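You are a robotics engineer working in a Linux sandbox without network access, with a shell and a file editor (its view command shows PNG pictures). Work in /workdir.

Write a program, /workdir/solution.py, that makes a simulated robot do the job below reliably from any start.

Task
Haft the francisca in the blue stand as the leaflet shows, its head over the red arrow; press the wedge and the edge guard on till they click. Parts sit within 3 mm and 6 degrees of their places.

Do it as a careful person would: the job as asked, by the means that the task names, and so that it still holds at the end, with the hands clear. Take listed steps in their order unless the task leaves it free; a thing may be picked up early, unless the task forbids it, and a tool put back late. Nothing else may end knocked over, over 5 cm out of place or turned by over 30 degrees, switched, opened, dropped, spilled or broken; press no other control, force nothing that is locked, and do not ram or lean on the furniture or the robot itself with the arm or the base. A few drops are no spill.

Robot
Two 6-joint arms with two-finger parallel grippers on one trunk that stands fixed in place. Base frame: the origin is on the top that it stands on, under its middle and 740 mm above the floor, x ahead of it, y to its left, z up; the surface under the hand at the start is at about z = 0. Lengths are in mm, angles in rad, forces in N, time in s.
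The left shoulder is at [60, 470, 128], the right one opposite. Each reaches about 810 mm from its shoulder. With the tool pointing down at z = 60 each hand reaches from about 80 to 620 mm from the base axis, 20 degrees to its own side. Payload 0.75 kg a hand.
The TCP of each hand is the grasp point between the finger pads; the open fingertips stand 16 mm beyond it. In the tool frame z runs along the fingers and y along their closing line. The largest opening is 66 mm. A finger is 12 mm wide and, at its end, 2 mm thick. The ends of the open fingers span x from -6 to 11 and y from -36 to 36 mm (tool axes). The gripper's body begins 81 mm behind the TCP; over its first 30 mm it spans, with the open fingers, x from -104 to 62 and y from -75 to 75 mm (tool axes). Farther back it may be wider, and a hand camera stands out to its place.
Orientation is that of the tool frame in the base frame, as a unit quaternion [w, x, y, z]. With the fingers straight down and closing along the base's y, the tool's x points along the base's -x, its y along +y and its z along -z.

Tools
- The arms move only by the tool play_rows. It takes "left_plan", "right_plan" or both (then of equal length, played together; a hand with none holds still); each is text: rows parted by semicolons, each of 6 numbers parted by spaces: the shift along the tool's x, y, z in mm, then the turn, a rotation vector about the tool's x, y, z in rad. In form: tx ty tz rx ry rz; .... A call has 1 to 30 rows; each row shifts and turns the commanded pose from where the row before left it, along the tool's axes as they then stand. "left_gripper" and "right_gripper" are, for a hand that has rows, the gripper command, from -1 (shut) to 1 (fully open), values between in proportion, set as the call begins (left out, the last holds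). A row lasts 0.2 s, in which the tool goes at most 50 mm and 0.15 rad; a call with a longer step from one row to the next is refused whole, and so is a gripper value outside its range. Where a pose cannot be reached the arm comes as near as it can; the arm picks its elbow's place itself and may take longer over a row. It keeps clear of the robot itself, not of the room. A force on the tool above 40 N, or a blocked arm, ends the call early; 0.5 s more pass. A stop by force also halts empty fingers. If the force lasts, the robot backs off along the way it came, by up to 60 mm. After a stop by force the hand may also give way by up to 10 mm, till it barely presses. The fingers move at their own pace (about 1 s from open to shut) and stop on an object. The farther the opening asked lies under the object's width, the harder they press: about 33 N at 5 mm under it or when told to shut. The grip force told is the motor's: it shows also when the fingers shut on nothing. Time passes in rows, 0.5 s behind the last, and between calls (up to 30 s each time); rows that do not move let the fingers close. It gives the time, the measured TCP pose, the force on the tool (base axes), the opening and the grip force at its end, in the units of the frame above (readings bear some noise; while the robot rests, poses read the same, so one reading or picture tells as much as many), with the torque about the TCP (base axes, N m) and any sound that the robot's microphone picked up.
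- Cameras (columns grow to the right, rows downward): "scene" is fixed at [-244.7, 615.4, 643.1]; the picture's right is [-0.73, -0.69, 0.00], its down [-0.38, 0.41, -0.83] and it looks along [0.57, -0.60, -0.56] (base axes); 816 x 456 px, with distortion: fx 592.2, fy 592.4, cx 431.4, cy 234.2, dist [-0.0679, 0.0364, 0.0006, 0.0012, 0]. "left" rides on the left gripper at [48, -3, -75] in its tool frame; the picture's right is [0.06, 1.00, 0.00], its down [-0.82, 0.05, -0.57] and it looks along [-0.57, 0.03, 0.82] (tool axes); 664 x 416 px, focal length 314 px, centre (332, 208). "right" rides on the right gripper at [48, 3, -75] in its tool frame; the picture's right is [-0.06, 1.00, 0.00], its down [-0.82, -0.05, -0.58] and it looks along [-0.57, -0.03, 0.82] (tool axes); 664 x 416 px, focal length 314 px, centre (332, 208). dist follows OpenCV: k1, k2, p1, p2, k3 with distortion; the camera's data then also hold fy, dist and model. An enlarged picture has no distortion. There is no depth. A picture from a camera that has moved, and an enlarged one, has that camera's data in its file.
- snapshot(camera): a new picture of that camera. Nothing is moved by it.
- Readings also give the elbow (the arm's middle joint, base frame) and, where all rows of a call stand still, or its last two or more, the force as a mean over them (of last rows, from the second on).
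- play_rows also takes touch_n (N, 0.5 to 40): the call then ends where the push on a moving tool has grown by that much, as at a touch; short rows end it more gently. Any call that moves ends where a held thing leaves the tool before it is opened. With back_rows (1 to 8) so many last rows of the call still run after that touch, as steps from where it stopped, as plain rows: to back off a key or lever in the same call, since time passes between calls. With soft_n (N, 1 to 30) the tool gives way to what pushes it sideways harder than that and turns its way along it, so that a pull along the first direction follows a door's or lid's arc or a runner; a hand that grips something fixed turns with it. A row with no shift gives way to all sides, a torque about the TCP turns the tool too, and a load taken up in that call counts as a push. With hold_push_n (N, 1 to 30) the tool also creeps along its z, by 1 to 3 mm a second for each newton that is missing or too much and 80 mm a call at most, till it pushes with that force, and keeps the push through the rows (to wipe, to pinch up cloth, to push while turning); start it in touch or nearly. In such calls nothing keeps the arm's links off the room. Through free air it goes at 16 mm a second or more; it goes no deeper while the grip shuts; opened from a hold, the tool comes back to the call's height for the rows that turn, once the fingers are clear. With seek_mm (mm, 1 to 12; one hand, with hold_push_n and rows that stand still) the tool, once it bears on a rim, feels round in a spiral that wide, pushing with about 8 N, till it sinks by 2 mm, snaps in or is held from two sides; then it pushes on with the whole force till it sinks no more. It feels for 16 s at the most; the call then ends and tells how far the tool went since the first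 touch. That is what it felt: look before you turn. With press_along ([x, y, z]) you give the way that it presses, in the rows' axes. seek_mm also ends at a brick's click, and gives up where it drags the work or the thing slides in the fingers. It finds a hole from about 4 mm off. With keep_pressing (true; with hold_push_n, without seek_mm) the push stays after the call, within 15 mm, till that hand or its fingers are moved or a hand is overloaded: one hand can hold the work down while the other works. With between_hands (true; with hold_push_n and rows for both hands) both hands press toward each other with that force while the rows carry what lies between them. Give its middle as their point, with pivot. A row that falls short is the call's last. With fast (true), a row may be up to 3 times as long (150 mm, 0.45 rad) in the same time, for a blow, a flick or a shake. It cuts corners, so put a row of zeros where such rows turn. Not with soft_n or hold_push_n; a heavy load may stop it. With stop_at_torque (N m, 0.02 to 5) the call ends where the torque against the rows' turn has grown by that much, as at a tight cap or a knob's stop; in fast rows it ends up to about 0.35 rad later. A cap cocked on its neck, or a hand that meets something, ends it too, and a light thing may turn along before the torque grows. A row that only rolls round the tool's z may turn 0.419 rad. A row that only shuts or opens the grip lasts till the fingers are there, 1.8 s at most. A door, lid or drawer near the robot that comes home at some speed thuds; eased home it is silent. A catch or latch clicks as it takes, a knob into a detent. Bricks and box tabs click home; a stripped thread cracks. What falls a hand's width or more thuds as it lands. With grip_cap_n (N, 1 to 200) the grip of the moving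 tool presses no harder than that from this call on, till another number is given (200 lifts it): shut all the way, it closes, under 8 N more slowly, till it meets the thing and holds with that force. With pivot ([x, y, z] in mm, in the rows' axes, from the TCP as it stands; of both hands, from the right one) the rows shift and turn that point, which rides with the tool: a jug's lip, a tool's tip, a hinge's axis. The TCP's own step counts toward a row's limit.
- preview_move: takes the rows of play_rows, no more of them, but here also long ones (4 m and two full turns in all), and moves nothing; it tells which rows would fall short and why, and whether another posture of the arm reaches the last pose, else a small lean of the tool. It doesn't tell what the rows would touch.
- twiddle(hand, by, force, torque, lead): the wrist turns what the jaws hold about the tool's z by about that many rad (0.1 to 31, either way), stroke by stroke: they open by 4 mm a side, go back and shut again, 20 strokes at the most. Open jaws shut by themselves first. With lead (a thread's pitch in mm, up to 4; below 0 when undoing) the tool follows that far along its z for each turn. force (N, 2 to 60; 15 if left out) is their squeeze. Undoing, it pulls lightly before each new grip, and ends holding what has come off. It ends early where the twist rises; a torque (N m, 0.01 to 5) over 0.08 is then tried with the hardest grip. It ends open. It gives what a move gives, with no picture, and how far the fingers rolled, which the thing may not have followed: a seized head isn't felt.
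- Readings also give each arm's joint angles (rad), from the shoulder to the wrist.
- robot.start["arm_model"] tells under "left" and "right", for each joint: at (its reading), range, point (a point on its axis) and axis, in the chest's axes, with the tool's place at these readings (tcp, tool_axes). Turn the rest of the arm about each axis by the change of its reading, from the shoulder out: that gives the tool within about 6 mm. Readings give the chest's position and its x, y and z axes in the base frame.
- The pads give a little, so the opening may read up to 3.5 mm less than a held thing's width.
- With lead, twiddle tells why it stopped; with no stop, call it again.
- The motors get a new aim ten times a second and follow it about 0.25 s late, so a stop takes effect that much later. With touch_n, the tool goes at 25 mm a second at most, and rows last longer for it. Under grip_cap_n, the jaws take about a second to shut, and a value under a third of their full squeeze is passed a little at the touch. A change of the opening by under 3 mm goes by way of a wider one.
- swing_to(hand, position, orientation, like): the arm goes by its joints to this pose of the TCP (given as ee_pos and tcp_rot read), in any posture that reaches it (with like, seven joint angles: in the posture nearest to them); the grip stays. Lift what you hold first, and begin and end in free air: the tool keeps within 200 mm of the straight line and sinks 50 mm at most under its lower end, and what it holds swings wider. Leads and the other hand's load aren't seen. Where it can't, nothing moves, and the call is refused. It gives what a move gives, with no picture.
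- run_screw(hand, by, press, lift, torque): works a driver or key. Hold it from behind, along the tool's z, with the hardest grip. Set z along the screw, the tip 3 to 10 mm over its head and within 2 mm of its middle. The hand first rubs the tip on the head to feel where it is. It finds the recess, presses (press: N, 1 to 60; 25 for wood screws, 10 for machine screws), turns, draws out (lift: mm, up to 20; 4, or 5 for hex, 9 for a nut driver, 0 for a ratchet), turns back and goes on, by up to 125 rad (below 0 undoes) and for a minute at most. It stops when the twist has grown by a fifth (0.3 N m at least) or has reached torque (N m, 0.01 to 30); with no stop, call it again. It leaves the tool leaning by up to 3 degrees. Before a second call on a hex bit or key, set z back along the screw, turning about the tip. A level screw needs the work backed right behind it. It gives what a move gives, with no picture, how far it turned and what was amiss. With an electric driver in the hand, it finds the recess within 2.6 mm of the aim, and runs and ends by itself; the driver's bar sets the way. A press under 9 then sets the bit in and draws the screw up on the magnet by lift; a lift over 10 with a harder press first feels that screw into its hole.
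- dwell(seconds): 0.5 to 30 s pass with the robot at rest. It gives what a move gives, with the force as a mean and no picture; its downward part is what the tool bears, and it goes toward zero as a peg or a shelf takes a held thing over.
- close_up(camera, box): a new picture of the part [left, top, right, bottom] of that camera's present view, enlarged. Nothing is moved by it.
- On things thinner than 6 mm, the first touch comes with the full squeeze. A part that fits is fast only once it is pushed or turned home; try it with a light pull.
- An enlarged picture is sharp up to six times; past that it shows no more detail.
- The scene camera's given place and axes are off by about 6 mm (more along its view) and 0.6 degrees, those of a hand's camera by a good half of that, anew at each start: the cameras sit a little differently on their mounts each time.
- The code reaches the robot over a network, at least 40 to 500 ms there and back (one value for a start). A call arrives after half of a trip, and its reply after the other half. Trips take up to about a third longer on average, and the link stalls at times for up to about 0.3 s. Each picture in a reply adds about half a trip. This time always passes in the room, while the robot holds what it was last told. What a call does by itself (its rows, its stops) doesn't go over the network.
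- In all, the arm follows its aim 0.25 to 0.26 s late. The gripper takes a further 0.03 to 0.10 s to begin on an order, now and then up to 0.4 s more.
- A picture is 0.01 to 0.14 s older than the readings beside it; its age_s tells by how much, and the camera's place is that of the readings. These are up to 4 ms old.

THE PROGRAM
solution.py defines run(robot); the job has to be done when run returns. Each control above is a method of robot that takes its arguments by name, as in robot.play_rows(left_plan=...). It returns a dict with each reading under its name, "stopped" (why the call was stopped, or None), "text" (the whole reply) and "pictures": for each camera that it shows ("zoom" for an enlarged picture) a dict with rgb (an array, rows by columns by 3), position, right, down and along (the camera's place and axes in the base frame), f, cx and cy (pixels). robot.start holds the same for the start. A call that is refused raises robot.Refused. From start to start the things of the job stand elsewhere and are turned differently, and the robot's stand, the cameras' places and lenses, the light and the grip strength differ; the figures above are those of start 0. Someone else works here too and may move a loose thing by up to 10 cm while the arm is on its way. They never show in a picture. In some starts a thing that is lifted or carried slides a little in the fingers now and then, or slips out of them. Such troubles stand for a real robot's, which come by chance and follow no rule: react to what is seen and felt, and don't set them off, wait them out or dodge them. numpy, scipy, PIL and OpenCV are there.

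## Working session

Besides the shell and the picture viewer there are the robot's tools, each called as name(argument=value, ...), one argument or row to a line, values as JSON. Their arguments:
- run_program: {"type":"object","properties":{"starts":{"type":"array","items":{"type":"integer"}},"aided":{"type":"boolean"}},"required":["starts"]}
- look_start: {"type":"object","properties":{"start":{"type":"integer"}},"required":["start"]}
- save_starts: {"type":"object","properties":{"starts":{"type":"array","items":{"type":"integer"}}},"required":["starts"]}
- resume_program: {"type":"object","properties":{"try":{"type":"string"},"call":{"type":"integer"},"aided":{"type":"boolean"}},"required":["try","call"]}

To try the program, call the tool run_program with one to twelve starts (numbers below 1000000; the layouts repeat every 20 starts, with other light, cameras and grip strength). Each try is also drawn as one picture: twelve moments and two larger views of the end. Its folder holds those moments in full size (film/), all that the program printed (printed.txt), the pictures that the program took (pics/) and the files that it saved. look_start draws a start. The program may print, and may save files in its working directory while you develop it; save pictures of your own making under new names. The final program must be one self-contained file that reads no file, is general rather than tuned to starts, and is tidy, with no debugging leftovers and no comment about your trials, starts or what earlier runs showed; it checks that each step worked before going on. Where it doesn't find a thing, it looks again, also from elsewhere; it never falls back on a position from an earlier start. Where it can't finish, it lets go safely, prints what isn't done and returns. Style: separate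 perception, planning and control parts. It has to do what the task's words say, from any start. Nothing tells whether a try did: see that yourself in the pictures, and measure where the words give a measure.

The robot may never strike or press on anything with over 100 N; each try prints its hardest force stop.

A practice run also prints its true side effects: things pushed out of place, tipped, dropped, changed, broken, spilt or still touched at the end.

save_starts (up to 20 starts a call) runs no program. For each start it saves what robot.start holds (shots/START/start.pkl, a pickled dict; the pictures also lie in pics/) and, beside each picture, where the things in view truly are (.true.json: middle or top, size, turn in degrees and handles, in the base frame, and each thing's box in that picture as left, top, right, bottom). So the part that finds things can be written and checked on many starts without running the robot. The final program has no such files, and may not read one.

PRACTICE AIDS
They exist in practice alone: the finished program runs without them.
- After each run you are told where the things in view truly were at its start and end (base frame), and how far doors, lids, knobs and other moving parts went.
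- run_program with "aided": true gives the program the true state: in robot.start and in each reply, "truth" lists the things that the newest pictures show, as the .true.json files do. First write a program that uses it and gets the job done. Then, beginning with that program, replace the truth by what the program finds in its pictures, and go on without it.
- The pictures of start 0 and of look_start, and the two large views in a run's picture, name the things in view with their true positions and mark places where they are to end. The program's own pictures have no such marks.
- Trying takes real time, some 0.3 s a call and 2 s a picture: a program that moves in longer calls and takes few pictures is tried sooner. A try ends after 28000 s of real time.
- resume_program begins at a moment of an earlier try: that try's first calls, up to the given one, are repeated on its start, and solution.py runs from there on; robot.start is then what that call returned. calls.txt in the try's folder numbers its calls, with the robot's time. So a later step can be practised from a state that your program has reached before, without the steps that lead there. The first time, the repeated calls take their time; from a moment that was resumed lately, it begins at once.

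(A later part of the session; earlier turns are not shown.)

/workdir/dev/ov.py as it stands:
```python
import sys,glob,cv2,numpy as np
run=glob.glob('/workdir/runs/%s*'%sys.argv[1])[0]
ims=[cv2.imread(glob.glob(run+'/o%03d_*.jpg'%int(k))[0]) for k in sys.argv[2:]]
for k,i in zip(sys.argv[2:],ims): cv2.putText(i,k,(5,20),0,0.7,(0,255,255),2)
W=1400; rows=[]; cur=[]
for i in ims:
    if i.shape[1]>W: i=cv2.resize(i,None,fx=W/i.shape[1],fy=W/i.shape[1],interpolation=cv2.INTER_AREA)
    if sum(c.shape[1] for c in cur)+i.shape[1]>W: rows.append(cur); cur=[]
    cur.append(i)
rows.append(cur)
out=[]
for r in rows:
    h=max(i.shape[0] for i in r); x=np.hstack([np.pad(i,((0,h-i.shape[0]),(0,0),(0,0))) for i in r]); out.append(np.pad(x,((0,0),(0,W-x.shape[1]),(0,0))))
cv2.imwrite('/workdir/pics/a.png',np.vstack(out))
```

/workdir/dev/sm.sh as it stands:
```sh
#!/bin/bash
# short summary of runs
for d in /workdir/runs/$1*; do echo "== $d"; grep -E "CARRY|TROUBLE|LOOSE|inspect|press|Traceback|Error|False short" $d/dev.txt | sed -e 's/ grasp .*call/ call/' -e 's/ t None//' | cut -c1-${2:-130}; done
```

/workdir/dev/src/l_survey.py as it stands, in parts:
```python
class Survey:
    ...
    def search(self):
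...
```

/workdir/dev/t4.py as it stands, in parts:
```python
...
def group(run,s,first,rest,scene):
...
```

```bash
cd /workdir/dev; ./sm.sh 033_start66; tail -32 ../runs/033_start66/dev.txt | cut -c1-150;  ./sm.sh 033_start47
```

```text
== /workdir/runs/033_start66
  !! TROUBLE the right arm finds no clear way call 34
CARRY haft right cost 1.0 spot None w 30 open 52 back 50 call 41
  press 1 short 5.4 off 1.5 turn 0.5 [-2.3  0.   7.8] []
  inspect True short 53.1 off 0.5 turn 2.0 twists [2.]
  LOOSE short 52.6 off 12.3 turn 3.9 -> False short 51.4 off 6.5 turn 1.5
  advance 5 False short 51.4 off 6.5 turn 1.5 [-0.6 -9.7  4.2]
  press 1 short 31.5 off 13.5 turn 3.6 [ -2.9 -14.1  23.2] []
  inspect True short -0.6 off 0.1 turn 0.9 twists [0.8]
CARRY ring right cost 2.2 spot None w 29 open 51 back 50 call 91
  LOOSE short 166.5 off 2.8 turn 1.4 -> True short 156.1 off 1.2 turn 0.2
  press 2 short -0.3 off 0.8 turn 0.9 [-1.9 -4.9  9.7] []
  inspect True short -0.5 off 0.2 turn 1.4 twists [ 0.9 -0.5]
CARRY grip left cost 4.2 spot None w 37 open 59 back 28 call 132
  LOOSE short 231.4 off 2.6 turn 1.8 -> False short 231.3 off 1.6 turn 1.6
  advance 218.0 False short 231.3 off 1.6 turn 1.6 [  2.  -10.6   4. ]
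  LOOSE short 232.1 off 1.8 turn 2.1 -> False short 231.8 off 1.3 turn 1.4
  advance 218.0 False short 231.8 off 1.3 turn 1.4 [  1.4 -10.    4.4]
  LOOSE short 231.6 off 1.0 turn 2.0 -> False short 231.4 off 1.9 turn 1.6
  advance 218.0 False short 231.4 off 1.9 turn 1.6 [  1.5 -10.1   3.3]
  LOOSE short 155.2 off 2.1 turn 1.9 -> True short 145.1 off 0.5 turn 0.3
  press 3 short 1.7 off 2.6 turn 1.2 [-3.3 14.  10.5] []
  inspect True short 0.5 off 1.0 turn 3.0 twists [ 0.5 -0.5 -2.3]
CARRY ring left cost 3.5 spot None w 30 open 52 back 50 call 223
  !! TROUBLE the left arm finds no clear way call 225
CARRY ring left cost 3.8 spot None w 37 open 59 back 50 call 225 t 628.1
  !! TROUBLE the left arm finds no clear way call 226
CARRY ring left cost 4.0 spot None w 30 open 52 back 50 call 226 t 659.5
  !! TROUBLE the left arm finds no clear way call 227
CARRY ring right cost 4.0 spot None w 32 open 54 back 50 call 227 t 690.8
  !! TROUBLE the left arm finds no clear way call 227
  !! TROUBLE the left arm finds no clear way call 227
  !! TROUBLE the left arm finds no clear way call 227
  !! TROUBLE the left arm finds no clear way call 227
   hold  0.9 [-0.1 -0.3  0.2 -0.6  0.  -0.8] 35.5 E[-0.6  0.8  1. ] y-4 t1/1
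   fit 23 grip [0.68 0.66] E[-0.8  1.   0.8] y-4 t1/1 haft [0.   0.62] E[-0.2  4.6 -0.5] y1 t1/0 L 0.92 arm 0.3/0.1 0.2/0.0
  measure gate 230.0 short 242.3 off 1.2 turn 1.0 lean 0
  aligned 4 short 240.0 off 1.0 turn 0.2
  advance 218.0 True short 219.4 off 0.9 turn 0.3 [ 1.4 -1.2  2.8]
  advance 175.5 True short 176.7 off 1.3 turn 0.4 [ 0.3 -1.9  2.8]
   hold  0.96 [ 0.  -0.2 -0.1 -0.3  0.1  2.2] 35.5 E[-0.4  2.3  1.2] y-1 t1/1
   fit 24 grip [0.7  0.72] E[0.4 2.2 0.8] y-0 t1/1 haft [0.   0.58] E[ 0.4  3.5 -1.2] y1 t1/0 L 0.96 arm 1.0/0.2 1.4/0.2
  measure gate 153.5 short 169.0 off 1.1 turn 2.6 lean 0
  aligned 4 short 162.3 off 0.9 turn 0.4
  LOOSE short 155.2 off 2.1 turn 1.9 -> True short 145.1 off 0.5 turn 0.3
  advance 141.5 True short 145.1 off 0.5 turn 0.3 [  1.9 -11.8  -3.1]
  advance 7 True short 6.5 off 1.2 turn 0.4 [-1.   8.9  4.5]
  press 3 short 1.7 off 2.6 turn 1.2 [-3.3 14.  10.5] []
   fit 25 grip [0.87 0.72] E[-1.   4.5 -1.6] y-5 t1/0 haft [0.3 0.5] E[-0.4  5.8 -2.2] y1 t1/0 L 1.13 arm 1.7/0.4 1.6/0.2
  inspect True short 0.5 off 1.0 turn 3.0 twists [ 0.5 -0.5 -2.3]
STATE 4 call 223
CARRY ring left cost 3.5 spot None w 30 open 52 back 50 grasp [-3.1  0.8 12.6] call 223 t None
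  travel right [ 229. -403.  327.] err 4.2 call 224
  !! TROUBLE the left arm finds no clear way call 225
STATE 5 call 225
CARRY ring left cost 3.8 spot None w 37 open 59 back 50 grasp [-0.8 -3.1 12.6] call 225 t 628.1
  !! TROUBLE the left arm finds no clear way call 226
STATE 6 call 226
CARRY ring left cost 4.0 spot None w 30 open 52 back 50 grasp [-3.1 -0.8 12.6] call 226 t 659.5
  !! TROUBLE the left arm finds no clear way call 227
STATE 7 call 227
CARRY ring right cost 4.0 spot None w 32 open 54 back 50 grasp [ 2.8  1.6 12.6] call 227 t 690.8
  !! TROUBLE the left arm finds no clear way call 227
  !! TROUBLE the left arm finds no clear way call 227
  !! TROUBLE the left arm finds no clear way call 227
  !! TROUBLE the left arm finds no clear way call 227
== /workdir/runs/033_start47
CARRY ring left cost 6.6 spot [ 40. 160.   7.] w 29 open 51 back 50 call 45
  !! TROUBLE the ring is not where it was thought to be call 50
CARRY haft right cost 3.2 spot None w 28 open 39 back 50 call 60
  LOOSE short 56.6 off 3.1 turn 1.0 -> False short 55.9 off 3.7 turn 0.9
  advance 48.0 False short 55.9 off 3.7 turn 0.9 [  0.5 -15.4   2.8]
  LOOSE short 59.4 off 1.8 turn 1.0 -> False short 57.7 off 6.5 turn 1.5
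  advance 48.0 False short 57.7 off 6.5 turn 1.5 [  0.7 -13.    5.4]
  LOOSE short 58.9 off 6.1 turn 1.4 -> False short 57.8 off 6.2 turn 1.2
  advance 48.0 False short 57.8 off 6.2 turn 1.2 [ 1.1 -4.   5.4]
  !! TROUBLE the haft does not lie in the fingers as it should call 122
  press 4 short -6.1 off 0.7 turn 0.6 [-2.7 -3.4  9.3] []
  !! TROUBLE the haft is not where it was thought to be call 137
CARRY collar right cost 0.2 spot [ 400. -200.   14.] w 25 open 47 back 50 call 149
  press 2 short -0.9 off 4.1 turn 0.7 [ 2.  -0.5 11.1] []
CARRY collar right cost 0.2 spot [ 400. -200.   14.] w 25 open 47 back 50 call 171
  press 2 short 0.2 off 1.3 turn 0.6 [-3.9 -3.1  8.4] []
CARRY collar right cost 0.2 spot [ 400. -200.   14.] w 25 open 47 back 50 call 192
  press 2 short 0.1 off 1.6 turn 0.6 [-2.2 -0.9 11.7] []
CARRY collar right cost 0.2 spot [ 400. -200.   14.] w 25 open 47 back 50 call 213
  press 2 short 0.2 off 2.0 turn 0.6 [-0.9 -2.   6.9] []
CARRY guard right cost 0.6 spot [ 420.  -340.    13.4] w 15 open 37 back 50 call 236
  !! TROUBLE the guard is not where it was thought to be call 240
CARRY guard right cost 0.6 spot [ 420.  -340.    13.4] w 15 open 37 back 50 call 250
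  press 1 short 12.8 off 7.0 turn 2.0 [-5.7 -4.5 30.8] []
CARRY guard right cost 0.0 spot [ 420.  -340.    13.4] w 15 open 37 back 50 call 268
  press 1 short 3.2 off 2.9 turn 0.8 [0.3 0.4 8.2] []
CARRY guard right cost 0.0 spot [ 420.  -340.    13.4] w 15 open 37 back 50 call 286
  press 1 short 5.5 off 4.6 turn 0.9 [-2.9 -2.4 15.3] []
CARRY guard right cost 0.0 spot [ 420.  -340.    13.4] w 15 open 37 back 50 call 304
  press 1 short 3.4 off 2.5 turn 0.6 [-0.2  0.   8.4] []
  !! TROUBLE no hand can take the haft from where it lies call 322
CARRY haft right cost 5.7 spot [520.  -84.   13.4] w 30 open 41 back 50 call 334
  !! TROUBLE the haft is not where it was thought to be call 337
CARRY haft right cost 1.4 spot None w 30 open 52 back 50 call 354
  !! TROUBLE the haft is not where it was thought to be call 357
  !! TROUBLE no hand can take the haft from where it lies call 364
CARRY haft right cost 2.9 spot [ 500.  -596.    13.4] w 30 open 52 back 50 call 377
  !! TROUBLE the haft is not where it was thought to be call 380
```

```bash
cd /workdir/dev; sed -n '/CARRY haft/,/CARRY ring/p' ../runs/033_start66/dev.txt | cut -c1-150; sed -n '/CARRY grip/,/fit 23/p' ../runs/033_start66/dev.txt | cut -c1-150 | head -42
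```

```text
CARRY haft right cost 1.0 spot None w 30 open 52 back 50 grasp [ -1.8  -6.7 149.2] call 41 t None
  travel right [196. -58.  77.] err 1.3 call 43
   fit 1 haft [0.82] E[-0.2  2.2 -0.2] y0 t90/90 L 1.12 arm 1.5/0.1
   fit 2 haft [0.81] E[-0.2  2.2  0.1] y0 t90/90 L 1.07 arm 0.2/0.0
  take [-1.1  0.2 -0.4 -0.1 -0.1 -0. ] width 27.8
   hold 3 0.73 [-2.1 -3.1  4.9 -1.2  0.5 -0.5] 27.8 E[ 0.2 -2.4 -0.9] y-1 t89/90
  travel right [307. -16. 188.] err 1.5 call 53
  travel left [349. 125.  58.] err 1.4 call 54
  locate left True [ 0.2 -0.3 -0.2 -0.1 -0.1  0.1]
   hold  0.95 [ 2.5  2.3 -4.8  1.3 -0.9 -0.3] 27.7 E[-0.4  3.  -0. ] y0 t2/2
   fit 4 haft [0.76 0.67] E[-1.1  3.  -0.1] y0 t2/2 L 0.98 arm 0.0/0.0 0.9/0.3
  measure gate 60.0 short 68.0 off 5.4 turn 2.1 lean 0
   hold  0.9 [ 0.2 -0.1 -1.1 -0.  -0.1 -0.3] 27.7 E[-1.   3.3 -1.3] y0 t0/0
   fit 5 haft [0.75 0.57] E[-1.3  3.4 -1.4] y0 t0/0 L 0.93 arm 0.0/0.0 0.6/0.1
  measure gate 60.0 short 74.6 off 1.5 turn 0.1 lean 0
  aligned 7 short 74.1 off 0.4 turn 0.7
  advance 48.0 True short 48.1 off 0.7 turn 0.3 [-0.6  1.1  2.9]
  advance 7 True short 10.0 off 0.6 turn 0.3 [ -2.2 -11.8   1.8]
  press 1 short 5.4 off 1.5 turn 0.5 [-2.3  0.   7.8] []
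   fit 6 haft [0.74 0.51] E[-0.3  2.5 53.1] y2 t0/0 L 0.88 arm 0.0/0.0 0.1/0.0
  inspect True short 53.1 off 0.5 turn 2.0 twists [2.]
  travel right [263.  -6. 178.] err 1.4 call 72
  take [ 0.  -0.5  0.  -0.4  0.4 -0.2] width 27.8
  LOOSE short 52.6 off 12.3 turn 3.9 -> False short 51.4 off 6.5 turn 1.5
  advance 5 False short 51.4 off 6.5 turn 1.5 [-0.6 -9.7  4.2]
  press 1 short 31.5 off 13.5 turn 3.6 [ -2.9 -14.1  23.2] []
   fit 7 haft [0.83 0.58] E[-0.5  2.4 -0.6] y0 t0/0 L 0.98 arm 0.0/0.0 0.1/0.0
  inspect True short -0.6 off 0.1 turn 0.9 twists [0.8]
STATE 2 call 91
CARRY ring right cost 2.2 spot None w 29 open 51 back 50 grasp [ 3.8 -0.  11.1] call 91 t None
CARRY grip left cost 4.2 spot None w 37 open 59 back 28 grasp [-2.1 -7.7  3.5] call 132 t None
  travel right [ 229. -402.  329.] err 2.8 call 133
  travel left [342.  97.  57.] err 1.3 call 136
   fit 15 grip [0.62] E[-1.9  3.6  0.4] y-0 t90/90 L 0.88 arm 1.3/0.1
  travel left [429.  23.  51.] err 1.3 call 138
   fit 16 grip [0.83] E[-0.7  1.7  0.7] y-0 t90/90 L 1.15 arm 1.3/0.3
   fit 17 grip [0.82] E[-0.5  1.7  0.7] y-0 t90/90 L 1.13 arm 0.4/0.1
  take [-0.2 -1.1 -2.2  0.1  0.   0.2] width 35.4
   hold 18 1.07 [ 0.6 -0.3  0.2 -0.1  0.5  0. ] 35.4 E[-0.3  2.1  1. ] y-0 t90/90
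  travel left [304. -17. 345.] err 2.6 call 151
  travel right [ 315. -106.  286.] err 0.9 call 152
  locate right True [-0.1  0.1 -0.2 -0.1 -0.   0.1]
   hold  0.92 [-0.3 -0.4  0.   0.2  0.1 -4.3] 35.4 E[-0.3  0.3  0.2] y-4 t0/1
   fit 19 grip [0.75 0.64] E[0.8 0.7 0.3] y-4 t0/1 haft [0.  0.6] E[-0.2  5.4 -0.8] y1 t1/0 L 0.94 arm 1.1/0.1 1.3/0.2
  measure gate 230.0 short 246.0 off 7.9 turn 3.4 lean 0
   hold  0.93 [-0.  -0.5 -0.   0.2 -0.2 -0.3] 35.4 E[-0.   1.2  0.7] y-4 t2/2
   fit 20 grip [0.71 0.71] E[-0.1  1.4  0.7] y-2 t2/2 haft [0.   0.61] E[-0.2  4.7 -0.3] y1 t1/0 L 0.96 arm 0.7/0.1 0.3/0.0
  measure gate 230.0 short 244.1 off 1.4 turn 1.4 lean 0
  aligned 8 short 236.8 off 0.9 turn 0.2
  LOOSE short 231.4 off 2.6 turn 1.8 -> False short 231.3 off 1.6 turn 1.6
  advance 218.0 False short 231.3 off 1.6 turn 1.6 [  2.  -10.6   4. ]
   hold  0.92 [-0.1 -0.6 -0.  -0.6  0.  -0.9] 35.5 E[-0.6  0.7  0.4] y-3 t2/1
   fit 21 grip [0.72 0.67] E[-0.5  0.8  0.1] y-2 t1/1 haft [0.   0.62] E[ 0.   5.8 -1. ] y1 t1/0 L 0.95 arm 0.2/0.2 0.2/0.0
  measure gate 230.0 short 242.1 off 3.3 turn 1.2 lean 0
  aligned 5 short 235.3 off 0.5 turn 0.4
  LOOSE short 232.1 off 1.8 turn 2.1 -> False short 231.8 off 1.3 turn 1.4
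  advance 218.0 False short 231.8 off 1.3 turn 1.4 [  1.4 -10.    4.4]
   hold  0.93 [-0.   0.   0.3 -0.4  0.  -1.2] 35.5 E[-0.2  1.1  0.3] y-4 t1/1
   fit 22 grip [0.71 0.66] E[-0.5  1.4  0.3] y-3 t1/1 haft [0.   0.62] E[-0.1  5.5 -0.8] y1 t1/0 L 0.93 arm 0.8/0.1 0.2/0.0
  measure gate 230.0 short 244.1 off 1.9 turn 1.0 lean 0
  aligned 4 short 238.4 off 0.5 turn 0.3
  LOOSE short 231.6 off 1.0 turn 2.0 -> False short 231.4 off 1.9 turn 1.6
  advance 218.0 False short 231.4 off 1.9 turn 1.6 [  1.5 -10.1   3.3]
   hold  0.9 [-0.1 -0.3  0.2 -0.6  0.  -0.8] 35.5 E[-0.6  0.8  1. ] y-4 t1/1
   fit 23 grip [0.68 0.66] E[-0.8  1.   0.8] y-4 t1/1 haft [0.   0.62] E[-0.2  4.6 -0.5] y1 t1/0 L 0.92 arm 0.3/0.1 0.2/0.0
```

```bash
cd /workdir/dev; sed -n '/ found/,/call 149/p' ../runs/033_start47/dev.txt | cut -c1-150 | head -90
```

```text
 found 
    ring [ 89.6 325.5   7. ] E[1.6 1.5 0. ] y-1 t0/0 
    grip [ 62.8 251.3  45. ] E[-0.2 -0.7  0. ] y-15 t0/0 
    ring [212.7 198.4  17. ] E[-0.3 -3.6 -0. ] y0 t0/0 
    collar [238.9 -88.8  22. ] E[ 0.9  0.2 -0. ] y0 t0/0 
    guard [ 204.  -209.8   13.4] E[-0.  -2.8 -0.5] y1 t0/0 stand [214.9 -20.7  -0. ] call 45
CARRY ring left cost 6.6 spot [ 40. 160.   7.] w 29 open 51 back 50 grasp [-7.5  0.  10.3] call 45 t None
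  travel left [147. 388. 143.] err 0.5 call 47
   fit 1 ring [0.71] E[1.5 0.7 1.2] y-1 t0/0 L 1.01 arm 3.7/0.2
  travel left [121. 304.  60.] err 1.6 call 49
   fit 2 ring [0.35] E[ 3.  -1.9  0.9] y-1 t0/0 L 0.44 arm 6.7/0.6
  !! TROUBLE the ring is not where it was thought to be call 50
STATE 2 call 50
  travel left [229. 399. 331.] err 1.7 call 51
  travel left [238. 362. 159.] err 1.1 call 54
  locate left True [ 1.5 -0.5 -1.2 -0.2  0.4 -0. ]
  identify 6 [ 89. 323.   6.] 2 False
  travel left [  5. 233. 181.] err 0.6 call 58
  locate left True [-1.2 -3.3 -0.2 -0.1  0.1  0.2]
  identify 6 [ 85. 324.  11.] 3 True
 found 
    ring [212.7 198.4  17. ] E[-0.3 -3.6 -0. ] y0 t0/0 
    grip [ 62.8 251.3  45. ] E[-0.2 -0.7  0. ] y-15 t0/0 
    ring [ 88.3 323.5   7. ] E[ 0.3 -0.5  0. ] y-1 t0/0 
    collar [238.9 -88.8  22. ] E[ 0.9  0.2 -0. ] y0 t0/0 
    guard [ 204.  -209.8   13.4] E[-0.  -2.8 -0.5] y1 t0/0 stand [214.9 -20.7  -0. ] call 60
CARRY haft right cost 3.2 spot None w 28 open 39 back 50 grasp [ -1.5  -2.6 156.3] call 60 t None
  travel left [229. 402. 330.] err 1.9 call 61
  travel right [108. -72.  68.] err 3.0 call 63
   fit 3 haft [0.77] E[-0.4  0.4 -0.1] y-0 t90/90 L 1.09 arm 0.8/0.5
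   fit 4 haft [0.77] E[-0.8 -2.  -2.6] y-1 t89/90 L 1.09 arm 0.5/0.2
  take [ 0.   0.3  0.6  0.  -0.1 -0.3] width 24.4
   hold 5 1.03 [ 9.1 10.3  0.8  2.8 -2.8  0.2] 24.9 E[-4.2 -1.9 -6.3] y2 t88/90
  travel right [210. -17. 202.] err 0.4 call 73
  travel left [246. 108.  95.] err 0.7 call 74
  locate left True [ 2.8 -0.6 -1.4 -0.1 -0.3  0.3]
   hold  0.72 [-11.4 -12.8  -0.2  -4.2   3.6   0.5] 22.1 E[ 6.  -5.3  0.6] y-23 t6/2
   fit 6 haft [0.71 0.46] E[ 1.  -2.4  1.4] y-21 t3/2 L 0.84 arm 0.1/0.0 4.5/0.4
  measure gate 60.0 short 72.6 off 15.4 turn 3.5 lean 0
   hold  0.76 [ 0.  -0.   0.2 -0.3  0.2 -0.8] 22.1 E[ 2.1 -2.2  0.8] y-23 t0/1
   fit 7 haft [0.71 0.35] E[ 1.4 -2.1  0.7] y-23 t1/1 L 0.79 arm 0.0/0.0 1.4/0.2
  measure gate 60.0 short 75.7 off 3.7 turn 0.8 lean 0
  aligned 7 short 68.8 off 1.1 turn 0.2
  LOOSE short 56.6 off 3.1 turn 1.0 -> False short 55.9 off 3.7 turn 0.9
  advance 48.0 False short 55.9 off 3.7 turn 0.9 [  0.5 -15.4   2.8]
   hold  0.75 [-3.  -0.8  2.4 -1.3  1.7  0.3] 20.7 E[ 6.3 -4.9  1.4] y-31 t2/1
   fit 8 haft [0.72 0.28] E[ 4.8 -3.7  1.2] y-30 t3/1 L 0.75 arm 0.0/0.0 1.1/0.1
  measure gate 60.0 short 78.4 off 6.3 turn 2.8 lean 0
   hold  0.7 [ 0.1 -0.1 -0.2  0.1 -0.1  0. ] 20.6 E[ 5.2 -4.3  0.6] y-30 t0/4
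   fit 9 haft [0.63 0.3 ] E[ 4.8 -3.6  0.8] y-30 t1/4 L 0.70 arm 0.0/0.0 1.2/0.2
  measure gate 60.0 short 73.8 off 0.5 turn 0.7 lean 0
  aligned 6 short 73.8 off 0.5 turn 0.7
  LOOSE short 59.4 off 1.8 turn 1.0 -> False short 57.7 off 6.5 turn 1.5
  advance 48.0 False short 57.7 off 6.5 turn 1.5 [  0.7 -13.    5.4]
   hold  0.63 [-0.9 -2.6  2.  -0.9  0.6  0.9] 18.6 E[ 7.5 -6.8  1.4] y-43 t1/2
   fit 10 haft [0.53 0.31] E[ 5.3 -5.8 -0.6] y-43 t1/2 L 0.66 arm 0.0/0.0 2.3/0.5
  measure gate 60.0 short 72.4 off 2.9 turn 1.5 lean 0
  aligned 4 short 70.0 off 0.5 turn 0.3
  LOOSE short 58.9 off 6.1 turn 1.4 -> False short 57.8 off 6.2 turn 1.2
  advance 48.0 False short 57.8 off 6.2 turn 1.2 [ 1.1 -4.   5.4]
   hold  0.62 [-3.4 -3.3 -0.8 -1.6  1.9  1. ] 17.6 E[ 8.5 -7.4 -3.5] y-50 t2/2
   fit 11 haft [0.71 0.16] E[ 8.  -7.  -3.6] y-50 t2/2 L 0.63 arm 0.0/0.0 1.0/0.2
  !! TROUBLE the haft does not lie in the fingers as it should call 122
  travel left [232. 400. 330.] err 2.1 call 125
  travel right [ 406. -202.   66.] err 0.5 call 127
   hold 12 1.12 [ 1.2  1.9  1.4 -0.2  0.2 -0.4] 17.5 E[-14.8   5.7 -13.2] y-0 t90/90
  press 4 short -6.1 off 0.7 turn 0.6 [-2.7 -3.4  9.3] []
   fit 13 haft [0.16] E[-25.2   7.    5.6] y3 t89/91 L 0.46 arm 6.0/1.1
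  !! TROUBLE the haft is not where it was thought to be call 137
STATE 3 call 137
  travel right [ 227. -402.  330.] err 3.4 call 138
  travel right [246. -70. 301.] err 4.2 call 141
  locate right True [-1.  -1.4  1.   0.1 -0.2  0.3]
  travel right [ 414. -222.  187.] err 2.4 call 145
  locate right True [ 1.5  1.1 -1.1  0.1 -0.1  0. ]
  identify 0 [ 313. -108.   11.] 2 True
 found 
    ring [212.7 198.4  17. ] E[-0.3 -3.6 -0. ] y0 t0/0 
    grip [ 62.8 251.3  45. ] E[-0.2 -0.7  0. ] y-15 t0/0 
    ring [ 88.3 323.5   7. ] E[ 0.3 -0.5  0. ] y-1 t0/0 
    collar [238.9 -88.8  22. ] E[ 0.9  0.2 -0. ] y0 t0/0 
    guard [ 204.  -209.8   13.4] E[-0.  -2.8 -0.5] y1 t0/0 stand [214.9 -20.7  -0. ] call 149
 found 
    ring [212.7 198.4  17. ] E[-0.3 -3.6 -0. ] y0 t0/0 
    grip [ 62.8 251.3  45. ] E[-0.2 -0.7  0. ] y-15 t0/0 
    ring [ 88.3 323.5   7. ] E[ 0.3 -0.5  0. ] y-1 t0/0 
    collar [ 403.  -198.7   13.7] E[-2.   0.3 -0.3] y1 t0/0 
    guard [ 203.6 -209.    13.4] E[-0.4 -2.  -0.5] y0 t0/0 stand [214.9 -20.7  -0. ] call 250
CARRY guard right cost 0.6 spot [ 420.  -340.    13.4] w 15 open 37 back 50 grasp [ 2.1  0.  13.5] call 250 t None
  travel right [ 198. -210.   78.] err 1.8 call 252
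```

```bash
cd /workdir/dev; ./sm.sh 033_start53; ./sm.sh 033_start56; grep -h -B1 "measure gate" ../runs/03[0-3]*/dev.txt | grep " fit " | sed -E 's/E\[[^]]*\]//g' | awk '{k=$3; z=($0 ~ /(haft|head) \[0\. .*L/ )?1:0; n[k]++; b[k]+=z} END{for(k in n) print k,n[k],b[k]}'; python3 ov.py 033_start47 3 4 5 6
```

```text
== /workdir/runs/033_start53
  !! TROUBLE the right arm finds no clear way call 34
CARRY grip left cost 3.6 spot [ 80. 140.  45.] w 37 open 59 back 50 call 47
  press 2 short 0.8 off 2.0 turn 0.7 [ 2.7  2.7 14.2] []
CARRY haft right cost 1.0 spot None w 30 open 52 back 50 call 69
  press 2 short -0.5 off 1.3 turn 0.3 [-2.3  0.8  5.3] []
  inspect True short -0.7 off 0.3 turn 0.2 twists [0.2]
CARRY ring right cost 1.0 spot None w 37 open 59 back 50 call 100
  press 2 short 0.4 off 1.6 turn 0.8 [-3.  -3.4  8.5] []
  inspect True short -1.3 off 0.4 turn 1.6 twists [ 0.2 -0. ]
CARRY grip left cost 0.4 spot None w 38 open 60 back 50 call 142
  press 2 short 0.5 off 0.8 turn 0.4 [-0.6  2.9  6.6] []
  inspect True short 0.8 off 0.4 turn 1.1 twists [-0.3 -0.  -1. ]
CARRY ring left cost 0.7 spot None w 32 open 54 back 50 call 187
  press 2 short -0.3 off 0.7 turn 0.5 [ 1.2 -0.6  6.2] []
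  inspect True short -1.3 off 0.4 turn 1.9 twists [ 0.3 -0.1 -1.1  1.5]
CARRY collar left cost 0.8 spot None w 25 open 47 back 50 call 229
  press 2 short 0.0 off 2.1 turn 0.8 [ 3.4 -3.6  8. ] []
  inspect True short 0.4 off 1.1 turn 2.3 twists [ 0.2 -0.  -1.1  1.4 -1.7]
CARRY head right cost 0.0 spot None w 12 open 34 back 50 call 264
  press 2 short 0.5 off 1.8 turn 0.9 [3.7 3.7 8.6] []
  inspect True short 0.2 off 0.5 turn 1.2 twists [ 0.2 -0.  -1.   1.5 -1.6  0.1]
CARRY wedge right cost 1.1 spot None w 20 open 42 back 50 call 293
  press 2 short -0.0 off 2.2 turn 1.2 [-0.1 -2.5  4.5] ['snap']
  inspect True short -0.5 off 0.1 turn 0.4 twists [ 0.2 -0.  -1.   1.5 -1.6 -0.5  0.3]
CARRY guard right cost 0.0 spot None w 15 open 37 back 50 call 323
  !! TROUBLE the right arm was stopped: stopped in row 30 (right hand): the held thing left the tool; the commanded pose is now th
  !! TROUBLE the guard has slipped out of the fingers call 339
CARRY guard right cost 5.1 spot [ 500.  -440.    49.2] w 28 open 39 back 50 call 351
  press 3 short -1.5 off 1.0 turn 0.7 [-0.6  1.4 12.1] ['snap', 'thud']
CARRY guard right cost 0.4 spot None w 15 open 37 back 50 call 372
  press 3 short -6.1 off 2.6 turn 0.4 [ -5.8 -10.8  -1.3] ['snap', 'thud', 'snap']
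  inspect True short 1.1 off 0.9 turn 0.3 twists [ 0.2 -0.  -1.   1.5 -1.7 -0.2  0.   0. ]
== /workdir/runs/033_start56
CARRY haft right cost 1.8 spot None w 30 open 52 back 50 call 43
  press 3 short -1.4 off 3.8 turn 0.8 [3.2 1.3 9.1] []
  inspect True short -0.6 off 0.5 turn 2.6 twists [2.6]
  press 3 short -0.6 off 2.7 turn 0.8 [2.1 3.3 9.3] []
  inspect True short -0.6 off 0.6 turn 1.6 twists [1.5]
CARRY ring left cost 5.4 spot None w 29 open 51 back 50 call 85
CARRY guard right cost 0.0 spot [ 400.  -200.    13.4] w 15 open 37 back 50 call 90
  press 2 short 0.1 off 0.5 turn 0.2 [-0.3 -0.9 12.7] []
CARRY ring right cost 3.7 spot None w 30 open 52 back 50 call 111
  press 2 short 0.2 off 1.4 turn 2.5 [-4.6 -8.1  9.3] []
  inspect True short 0.1 off 0.3 turn 0.8 twists [1.3 0.4]
CARRY grip left cost 2.7 spot [ 40. 180.  45.] w 37 open 59 back 50 call 145
  press 2 short 2.2 off 0.9 turn 0.7 [ 2.6  0.7 17.5] []
CARRY grip left cost 1.3 spot None w 36 open 58 back 50 call 171
  LOOSE short 230.6 off 1.4 turn 1.6 -> False short 230.5 off 0.8 turn 1.2
  advance 218.0 False short 230.5 off 0.8 turn 1.2 [ 1.1 -9.   7.2]
  LOOSE short 230.6 off 2.8 turn 2.1 -> False short 230.5 off 1.4 turn 1.3
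  advance 218.0 False short 230.5 off 1.4 turn 1.3 [-0.2 -8.8  7.2]
  LOOSE short 230.3 off 3.8 turn 2.2 -> False short 230.4 off 2.4 turn 1.3
  advance 218.0 False short 230.4 off 2.4 turn 1.3 [ 1.3 -8.   6.4]
  LOOSE short 230.5 off 2.1 turn 1.7 -> False short 230.4 off 0.8 turn 1.1
  advance 218.0 False short 230.4 off 0.8 turn 1.1 [ 0.6 -9.4  6.4]
  LOOSE short 230.4 off 0.5 turn 1.7 -> False short 230.5 off 2.7 turn 1.1
  advance 218.0 False short 230.5 off 2.7 turn 1.1 [ 1.  -9.2  5.6]
  LOOSE short 231.1 off 0.5 turn 1.6 -> False short 231.1 off 2.3 turn 0.9
  advance 218.0 False short 231.1 off 2.3 turn 0.9 [ 1.1 -8.6  6.7]
  LOOSE short 230.5 off 3.1 turn 1.8 -> False short 230.7 off 1.8 turn 1.0
  advance 218.0 False short 230.7 off 1.8 turn 1.0 [ 0.9 -9.2  5.7]
  LOOSE short 230.7 off 2.8 turn 1.7 -> False short 230.7 off 2.5 turn 1.0
  advance 218.0 False short 230.7 off 2.5 turn 1.0 [ 1.6 -8.9  7.1]
  LOOSE short 230.8 off 1.5 turn 1.8 -> False short 230.8 off 0.8 turn 1.0
  advance 218.0 False short 230.8 off 0.8 turn 1.0 [ 0.4 -8.4  6.4]
  !! TROUBLE the grip catches on its way in call 305
  press 2 short 0.2 off 1.5 turn 0.6 [ 0.2  6.9 13. ] []
CARRY grip left cost 1.6 spot None w 34 open 56 back 50 call 318
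  press 2 short 0.7 off 0.6 turn 0.4 [-3.5  8.4  5.1] []
  inspect True short 0.6 off 0.5 turn 6.2 twists [ 0.4  0.4 -6.2]
  press 3 short 0.5 off 2.0 turn 0.9 [-1.8  6.  10.5] []
  inspect True short 0.8 off 0.4 turn 0.5 twists [0.7 0.4 0.4]
CARRY ring left cost 3.5 spot None w 29 open 51 back 50 call 376
  press 2 short -0.3 off 0.5 turn 0.7 [-0.9  3.4  5.1] []
  inspect True short 0.3 off 0.6 turn 2.1 twists [ 0.8  0.4 -0.5  1.2]
CARRY collar right cost 2.3 spot None w 33 open 55 back 50 call 419
  press 3 short -1.2 off 1.8 turn 1.0 [0.5 0.9 8.5] []
  inspect True short -0.6 off 0.5 turn 2.0 twists [-0.4  0.4  0.4  1.2 -1.8]
CARRY head right cost 0.0 spot None w 12 open 34 back 50 call 452
  press 2 short -0.2 off 1.8 turn 0.8 [3.5 5.9 3.8] []
  inspect True short -0.1 off 0.9 turn 1.9 twists [ 1.2  0.4  0.4  1.2 -1.7 -0.8]
CARRY wedge right cost 1.2 spot None w 20 open 42 back 50 call 482
  press 3 short -1.0 off 1.0 turn 1.2 [ 0.8 10.8  8.4] ['snap']
  inspect True short -0.6 off 0.2 turn 0.4 twists [ 0.5  0.4  0.4  1.2 -1.7 -0.7 -0.3]
CARRY guard right cost 0.0 spot None w 15 open 37 back 50 call 511
  press 2 short -3.6 off 2.1 turn 0.4 [-3.8 -7.1  2.2] ['snap', 'snap']
  inspect True short 1.1 off 2.8 turn 3.6 twists [ 1.6  0.4  0.4  1.2 -1.8 -0.6 -0.  -1. ]
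wedge 5 0
guard 15 9
ring 31 0
head 8 4
collar 16 0
grip 32 32
haft 13 0
```

View /workdir/pics/a.png

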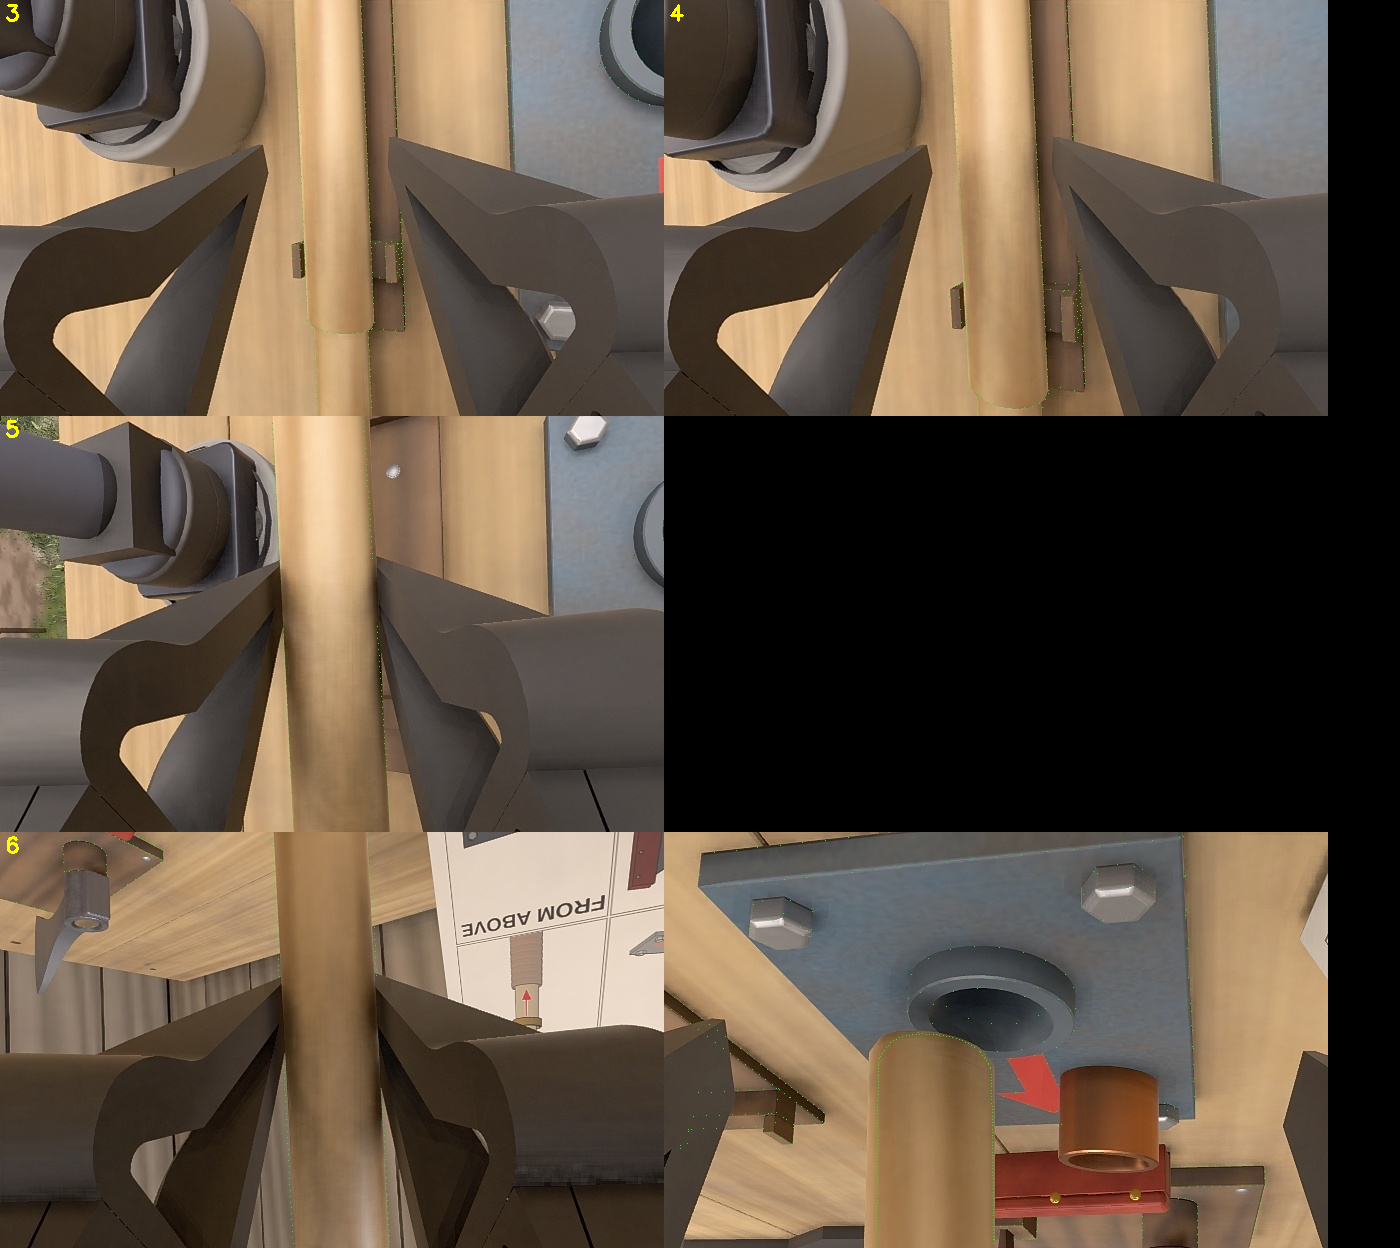

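```bash
cd /workdir/dev; cat > t54.py <<'E'
import re,glob,sys
for d in sorted(glob.glob('/workdir/runs/0[23][0-9]_*')):
    if d.split('/')[-1]<'029': continue
    try: L=open(d+'/dev.txt').read().split('CARRY')[1:]
    except: continue
    for c in L:
        h=c.split('\n')[0].split(); 
        if h[0] not in ('haft','ring','grip','collar'): continue
        w=h[h.index('w')+1]; tk=re.findall(r'take .* width ([\d.]+)',c)
        hs=re.findall(r'hold .*\] ([\d.]+) E.* y(-?\d+) t(\d+)',c)
        if hs: print(d.split('/')[-1][4:],h[0],'w',w,'take',tk[0],' '.join('%s/%s'%(a,b) for a,b,_ in hs[:6]),re.search(r'grasp (\[.*?\])',c).group(1))
E
python3 t54.py | sort -k2,2 -k4,4n
```

```text
start37 collar w 25 take 23.9 23.9/0 23.9/1 23.9/0 [-1.8  0.   9.7]
start43 collar w 25 take 23.4 23.4/-1 23.4/3 23.4/3 [-1.8  0.   9.7]
start45 collar w 25 take 23.8 23.8/-1 23.8/-0 23.8/-1 [-1.8  0.   9.7]
start47 collar w 25 take 24.0 24.0/0 24.0/0 [-0.6  0.   9.9]
start47 collar w 25 take 24.1 24.1/1 24.1/0 [-0.6  0.   9.9]
start47 collar w 25 take 24.1 24.1/1 24.1/1 [-0.6  0.   9.9]
start47 collar w 25 take 24.2 23.9/4 23.9/4 [-0.6  0.   9.9]
start5 collar w 25 take 23.1 23.1/0 23.1/-0 23.1/0 [-1.8  0.   9.7]
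start53 collar w 25 take 24.1 24.1/-0 24.1/4 24.1/1 [-6.3  0.   5.9]
start44 collar w 33 take 31.0 31.0/2 29.6/9 29.6/9 29.4/8 29.4/8 29.4/8 [ 0.5 -1.7  9.7]
start56 collar w 33 take 31.2 31.2/0 31.2/6 [ 2.3 -8.7  6.5]
start37 grip w 30 take 27.5 27.5/2 27.5/2 27.5/2 27.5/2 [ 1.3 -0.   4.4]
start44 grip w 30 take 28.6 27.8/-5 27.8/-5 27.8/-3 27.8/-4 [1.3 0.3 4.4]
start45 grip w 30 take 28.5 28.5/-0 28.5/0 28.5/-0 28.5/-0 28.5/-2 [1.3 0.3 4.4]
start5 grip w 30 take 28.7 28.7/-0 28.7/-0 28.7/-0 28.7/-1 28.7/-1 28.7/-4 [1.3 0.3 4.4]
start56 grip w 34 take 31.9 31.4/-1 31.4/-1 31.4/0 31.4/3 [-0.4  0.4  4.6]
start56 grip w 36 take 33.8 33.8/-0 33.8/-1 33.6/-2 33.4/-3 33.3/-4 32.8/-5 [-0.3 -0.5  4.6]
start53 grip w 37 take 35.2 35.2/-1 35.2/0 [ 2.3 -8.4 36.1]
start56 grip w 37 take 36.5 36.5/-0 36.5/7 [-1.2 -4.5 25.4]
start66 grip w 37 take 35.4 35.4/-0 35.4/-4 35.4/-4 35.5/-3 35.5/-4 35.5/-4 [-2.1 -7.7  3.5]
start43 grip w 38 take 35.2 34.9/1 34.9/1 34.7/1 34.7/1 [-0.  -0.5  4.6]
start53 grip w 38 take 35.6 35.6/-0 35.6/0 35.3/0 35.3/1 [ 0.  -1.3  4.4]
start47 haft w 28 take 24.4 24.9/2 22.1/-23 22.1/-23 20.7/-31 20.6/-30 18.6/-43 [ -1.5  -2.6 156.3]
start37 haft w 30 take 27.6 27.6/1 27.5/4 [ -0.   -5.1 154.7]
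start43 haft w 30 take 27.6 27.6/-0 27.7/2 [ -1.8  -6.7 149.2]
start44 haft w 30 take 27.5 27.5/1 27.5/-3 [ -1.3  -5.  154.7]
start45 haft w 30 take 29.3 29.3/-0 29.3/0 [ -0.   -6.  153.5]
start46 haft w 30 take 28.3 28.3/-0 28.0/-1 [ -1.8  -6.7 149.2]
start5 haft w 30 take 28.4 28.3/0 28.3/-0 [ -0.   -6.  153.5]
start53 haft w 30 take 27.5 27.4/-1 27.4/-1 [ -1.8  -6.7 149.2]
start56 haft w 30 take 27.5 27.5/0 27.5/-1 [  1.8   6.7 149.2]
start66 haft w 30 take 27.8 27.8/-1 27.7/0 27.7/0 [ -1.8  -6.7 149.2]
start37 ring w 29 take 28.8 28.8/-1 28.8/-1 28.8/-0 28.8/-1 28.8/-1 [-3.5  0.  11.3]
start43 ring w 29 take 28.7 28.7/1 28.7/0 28.7/1 28.7/1 28.7/1 28.7/1 [ 3.5 -0.  11.3]
start46 ring w 29 take 28.9 28.7/5 28.7/5 28.7/5 [ 3.8 -0.  11.1]
start46 ring w 29 take 29.1 29.1/-1 28.6/2 [ 4.8 -0.  13.1]
start56 ring w 29 take 29.0 29.0/-0 29.0/4 29.0/6 28.9/3 [-3.2  0.  12.6]
start66 ring w 29 take 28.9 28.9/-1 28.9/1 28.9/-0 [ 3.8 -0.  11.1]
start44 ring w 30 take 28.2 28.2/2 28.6/3 28.6/2 28.6/3 [ 3.1 -0.8 12.6]
start45 ring w 30 take 28.6 28.6/-1 28.6/-1 28.6/-2 [-3.1 -0.8 12.6]
start5 ring w 30 take 28.7 28.7/-2 28.7/-2 28.7/-2 [-3.1 -0.8 12.6]
start56 ring w 30 take 28.5 28.5/-2 28.5/-1 28.5/-3 [ 3.4  0.9 11.3]
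start53 ring w 32 take 30.8 30.8/-1 30.8/0 30.8/-1 30.8/-3 [-6.8  3.9  3.9]
start37 ring w 37 take 37.2 37.2/0 37.2/-0 37.2/0 37.2/0 [-0.  -3.8 11.1]
start43 ring w 37 take 36.8 36.8/1 36.3/6 36.3/6 [ 0.  -3.5 11.3]
start44 ring w 37 take 36.8 36.8/-0 36.8/-1 36.8/-0 [ 0.  -4.7 11.9]
start45 ring w 37 take 37.3 37.3/-1 37.3/-1 37.3/-0 37.3/0 [ 0.  -3.5 11.3]
start5 ring w 37 take 36.8 36.8/0 36.8/-0 36.8/-0 36.8/0 [ 0.  -3.5 11.3]
start53 ring w 37 take 36.9 36.9/-0 36.9/0 36.9/-0 [ 0.  -3.8 11.1]
```

```bash
cd /workdir/dev; for s in 53 56 66; do echo == $s; grep -B1 "measure gate" ../runs/033_start$s/dev.txt | grep " fit " | sed -e 's/ L .*//' -e 's/   fit //' | cut -c1-130 | awk 'NR<=34'; done | grep -v "^[0-9]* haft" | awk '!(/grip/ && ++n>9 && n<16)'; python3 ov.py 033_start66 6 19
```

```text
== 53
16 ring [0.68 0.62] E[-0.1 -3.8  0.9] y-0 t2/2 haft [0.46 0.59] E[ 0.1 -2.4  1. ] y-1 t0/0
17 ring [0.65 0.67] E[ 0.3 -3.1  0.6] y0 t1/1 haft [0.7 0.6] E[ 0.5 -3.6 -0.1] y-1 t0/0
23 grip [0.71 0.66] E[-0.6 -1.4 -0. ] y0 t1/179 haft [0.   0.58] E[ 0.3  0.3 -0.9] y0 t1/0
24 grip [0.7  0.69] E[-0.6 -1.4 -0.1] y0 t1/179 haft [0.   0.53] E[ 0.3 -0.2 -0.1] y0 t1/0
25 grip [0.71 0.69] E[-0.4 -1.6 -0.5] y1 t0/179 haft [0.  0.6] E[ 0.5 -1.3 -1.2] y-0 t1/0
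31 ring [0.8  0.68] E[-0.2 -1.4  1. ] y-0 t1/1 haft [0.54 0.56] E[ 0.3 -2.3  1.8] y1 t0/0
32 ring [0.79 0.62] E[ 0.1 -2.   1.1] y-1 t0/0 haft [0.53 0.57] E[ 0.5 -2.3  1.5] y1 t0/0
33 ring [0.69 0.67] E[ 1.  -1.9  1.6] y-2 t1/1 haft [0.66 0.71] E[ 0.9 -1.7  2.1] y-0 t0/0
39 collar [0.57 0.59] E[-0.2 -3.   1. ] y0 t1/1 haft [0.61 0.64] E[-0.2 -2.7  0.9] y-0 t0/0
40 collar [0.57 0.59] E[-0.6 -3.5  0.5] y1 t0/1 haft [0.67 0.65] E[-0.1 -2.8  1. ] y0 t0/0
45 head [0.69 0.45] E[ 0.6 -2.3  1.2] y-3 t2/93 haft [0.5  0.63] E[ 0.7 -2.2  1.5] y0 t0/0
50 wedge [0.83 0.93] E[ 0.1 -2.9  0.3] y-0 t1/1 haft [0.55 0.61] E[ 0.3 -3.6  0.6] y-0 t1/1
63 guard [0.45 0.6 ] E[-0.6 -3.2  2.5] y-30 t89/92 head [0.38 0.61] E[-1.3 -3.9  2. ] y-1 t2/93
== 56
16 ring [0.59 0.63] E[0.7 1.9 0.4] y-2 t1/1 haft [0.57 0.64] E[-0.1  1.3  0.7] y1 t0/0
17 ring [0.64 0.61] E[-1.   1.1  0.8] y-1 t1/1 haft [0.5  0.63] E[-0.3  1.4  0.4] y2 t0/0
29 grip [0.66 0.67] E[-0.7 -0.1  0.9] y-1 t1/180 haft [0.   0.52] E[-0.4  4.5 -0.9] y0 t1/0
30 grip [0.65 0.72] E[-0.4 -0.   1.3] y-2 t1/178 haft [0.   0.56] E[-0.4  5.5 -1. ] y0 t2/0
31 grip [0.64 0.69] E[-0.9 -0.   0.8] y-3 t1/178 haft [0.   0.55] E[-0.4  5.  -0.8] y1 t1/0
32 grip [0.65 0.66] E[-1.1 -0.1  0.3] y-4 t1/178 haft [0.   0.56] E[-0.7  5.1 -1. ] y1 t1/0
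33 grip [0.66 0.62] E[-1.2  0.4  1.1] y-5 t1/178 haft [0.   0.56] E[-0.6  4.9 -1. ] y1 t1/0
34 grip [0.66 0.58] E[-0.8  0.4  0.9] y-5 t1/178 haft [0.   0.55] E[-0.7  4.8 -1. ] y1 t1/0
47 grip [0.64 0.65] E[-0.4 -1.   1.1] y3 t1/179 haft [0.   0.72] E[-0.6  1.2 -0.4] y2 t0/0
54 ring [0.66 0.68] E[-0.3  0.6 -0.2] y4 t1/1 haft [0.63 0.7 ] E[-0.6  1.1  0.3] y1 t0/0
55 ring [0.65 0.62] E[-0.7  1.2  0.2] y4 t0/1 haft [0.58 0.69] E[-0.8  1.   0.7] y1 t0/0
56 ring [0.59 0.74] E[-0.2  0.8  0.3] y3 t1/1 haft [0.6  0.64] E[-0.8  0.7  0.4] y2 t0/0
62 collar [0.6  0.59] E[-1.8  1.6  0.7] y1 t1/179 haft [0.53 0.65] E[-1.3  1.3  0.9] y0 t0/0
67 head [0.61 0.51] E[ 0.9 -1.7  0.4] y-39 t1/90 haft [0.  0.6] E[-0.5  0.9  0.7] y1 t0/0
72 wedge [0.71 0.91] E[-0.4  1.8  0.6] y0 t1/1 haft [0.5  0.54] E[-0.7  0.5  1.3] y1 t1/1
77 guard [0.74 0.57] E[ 0.3 -2.7  0.2] y-7 t88/91 head [0.   0.49] E[-3.5  1.3  2. ] y-6 t2/93
78 guard [0.72 0.55] E[-0.1 -3.4  0.6] y3 t88/92 head [0.   0.61] E[-1.9 -0.1  1.4] y-4 t3/93
79 guard [0.73 0.55] E[-0.4 -2.6  0.3] y8 t88/92 head [0.   0.49] E[-3.3  1.2  1.9] y-6 t2/93
80 guard [0.75 0.55] E[-0.4 -1.9  0.9] y-4 t88/91 head [0.  0.6] E[-1.8  0.6  1.8] y-4 t3/93
== 66
12 ring [0.61 0.59] E[0.4 1.4 0.4] y0 t2/3 haft [0.59 0.6 ] E[-0.4  2.1  0.6] y0 t0/0
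13 ring [0.64 0.66] E[-0.5  2.3  0.6] y-0 t2/1 haft [0.57 0.62] E[-0.6  2.2  0.7] y0 t0/0
19 grip [0.75 0.64] E[0.8 0.7 0.3] y-4 t0/1 haft [0.  0.6] E[-0.2  5.4 -0.8] y1 t1/0
20 grip [0.71 0.71] E[-0.1  1.4  0.7] y-2 t2/2 haft [0.   0.61] E[-0.2  4.7 -0.3] y1 t1/0
21 grip [0.72 0.67] E[-0.5  0.8  0.1] y-2 t1/1 haft [0.   0.62] E[ 0.   5.8 -1. ] y1 t1/0
22 grip [0.71 0.66] E[-0.5  1.4  0.3] y-3 t1/1 haft [0.   0.62] E[-0.1  5.5 -0.8] y1 t1/0
23 grip [0.68 0.66] E[-0.8  1.   0.8] y-4 t1/1 haft [0.   0.62] E[-0.2  4.6 -0.5] y1 t1/0
24 grip [0.7  0.72] E[0.4 2.2 0.8] y-0 t1/1 haft [0.   0.58] E[ 0.4  3.5 -1.2] y1 t1/0
```

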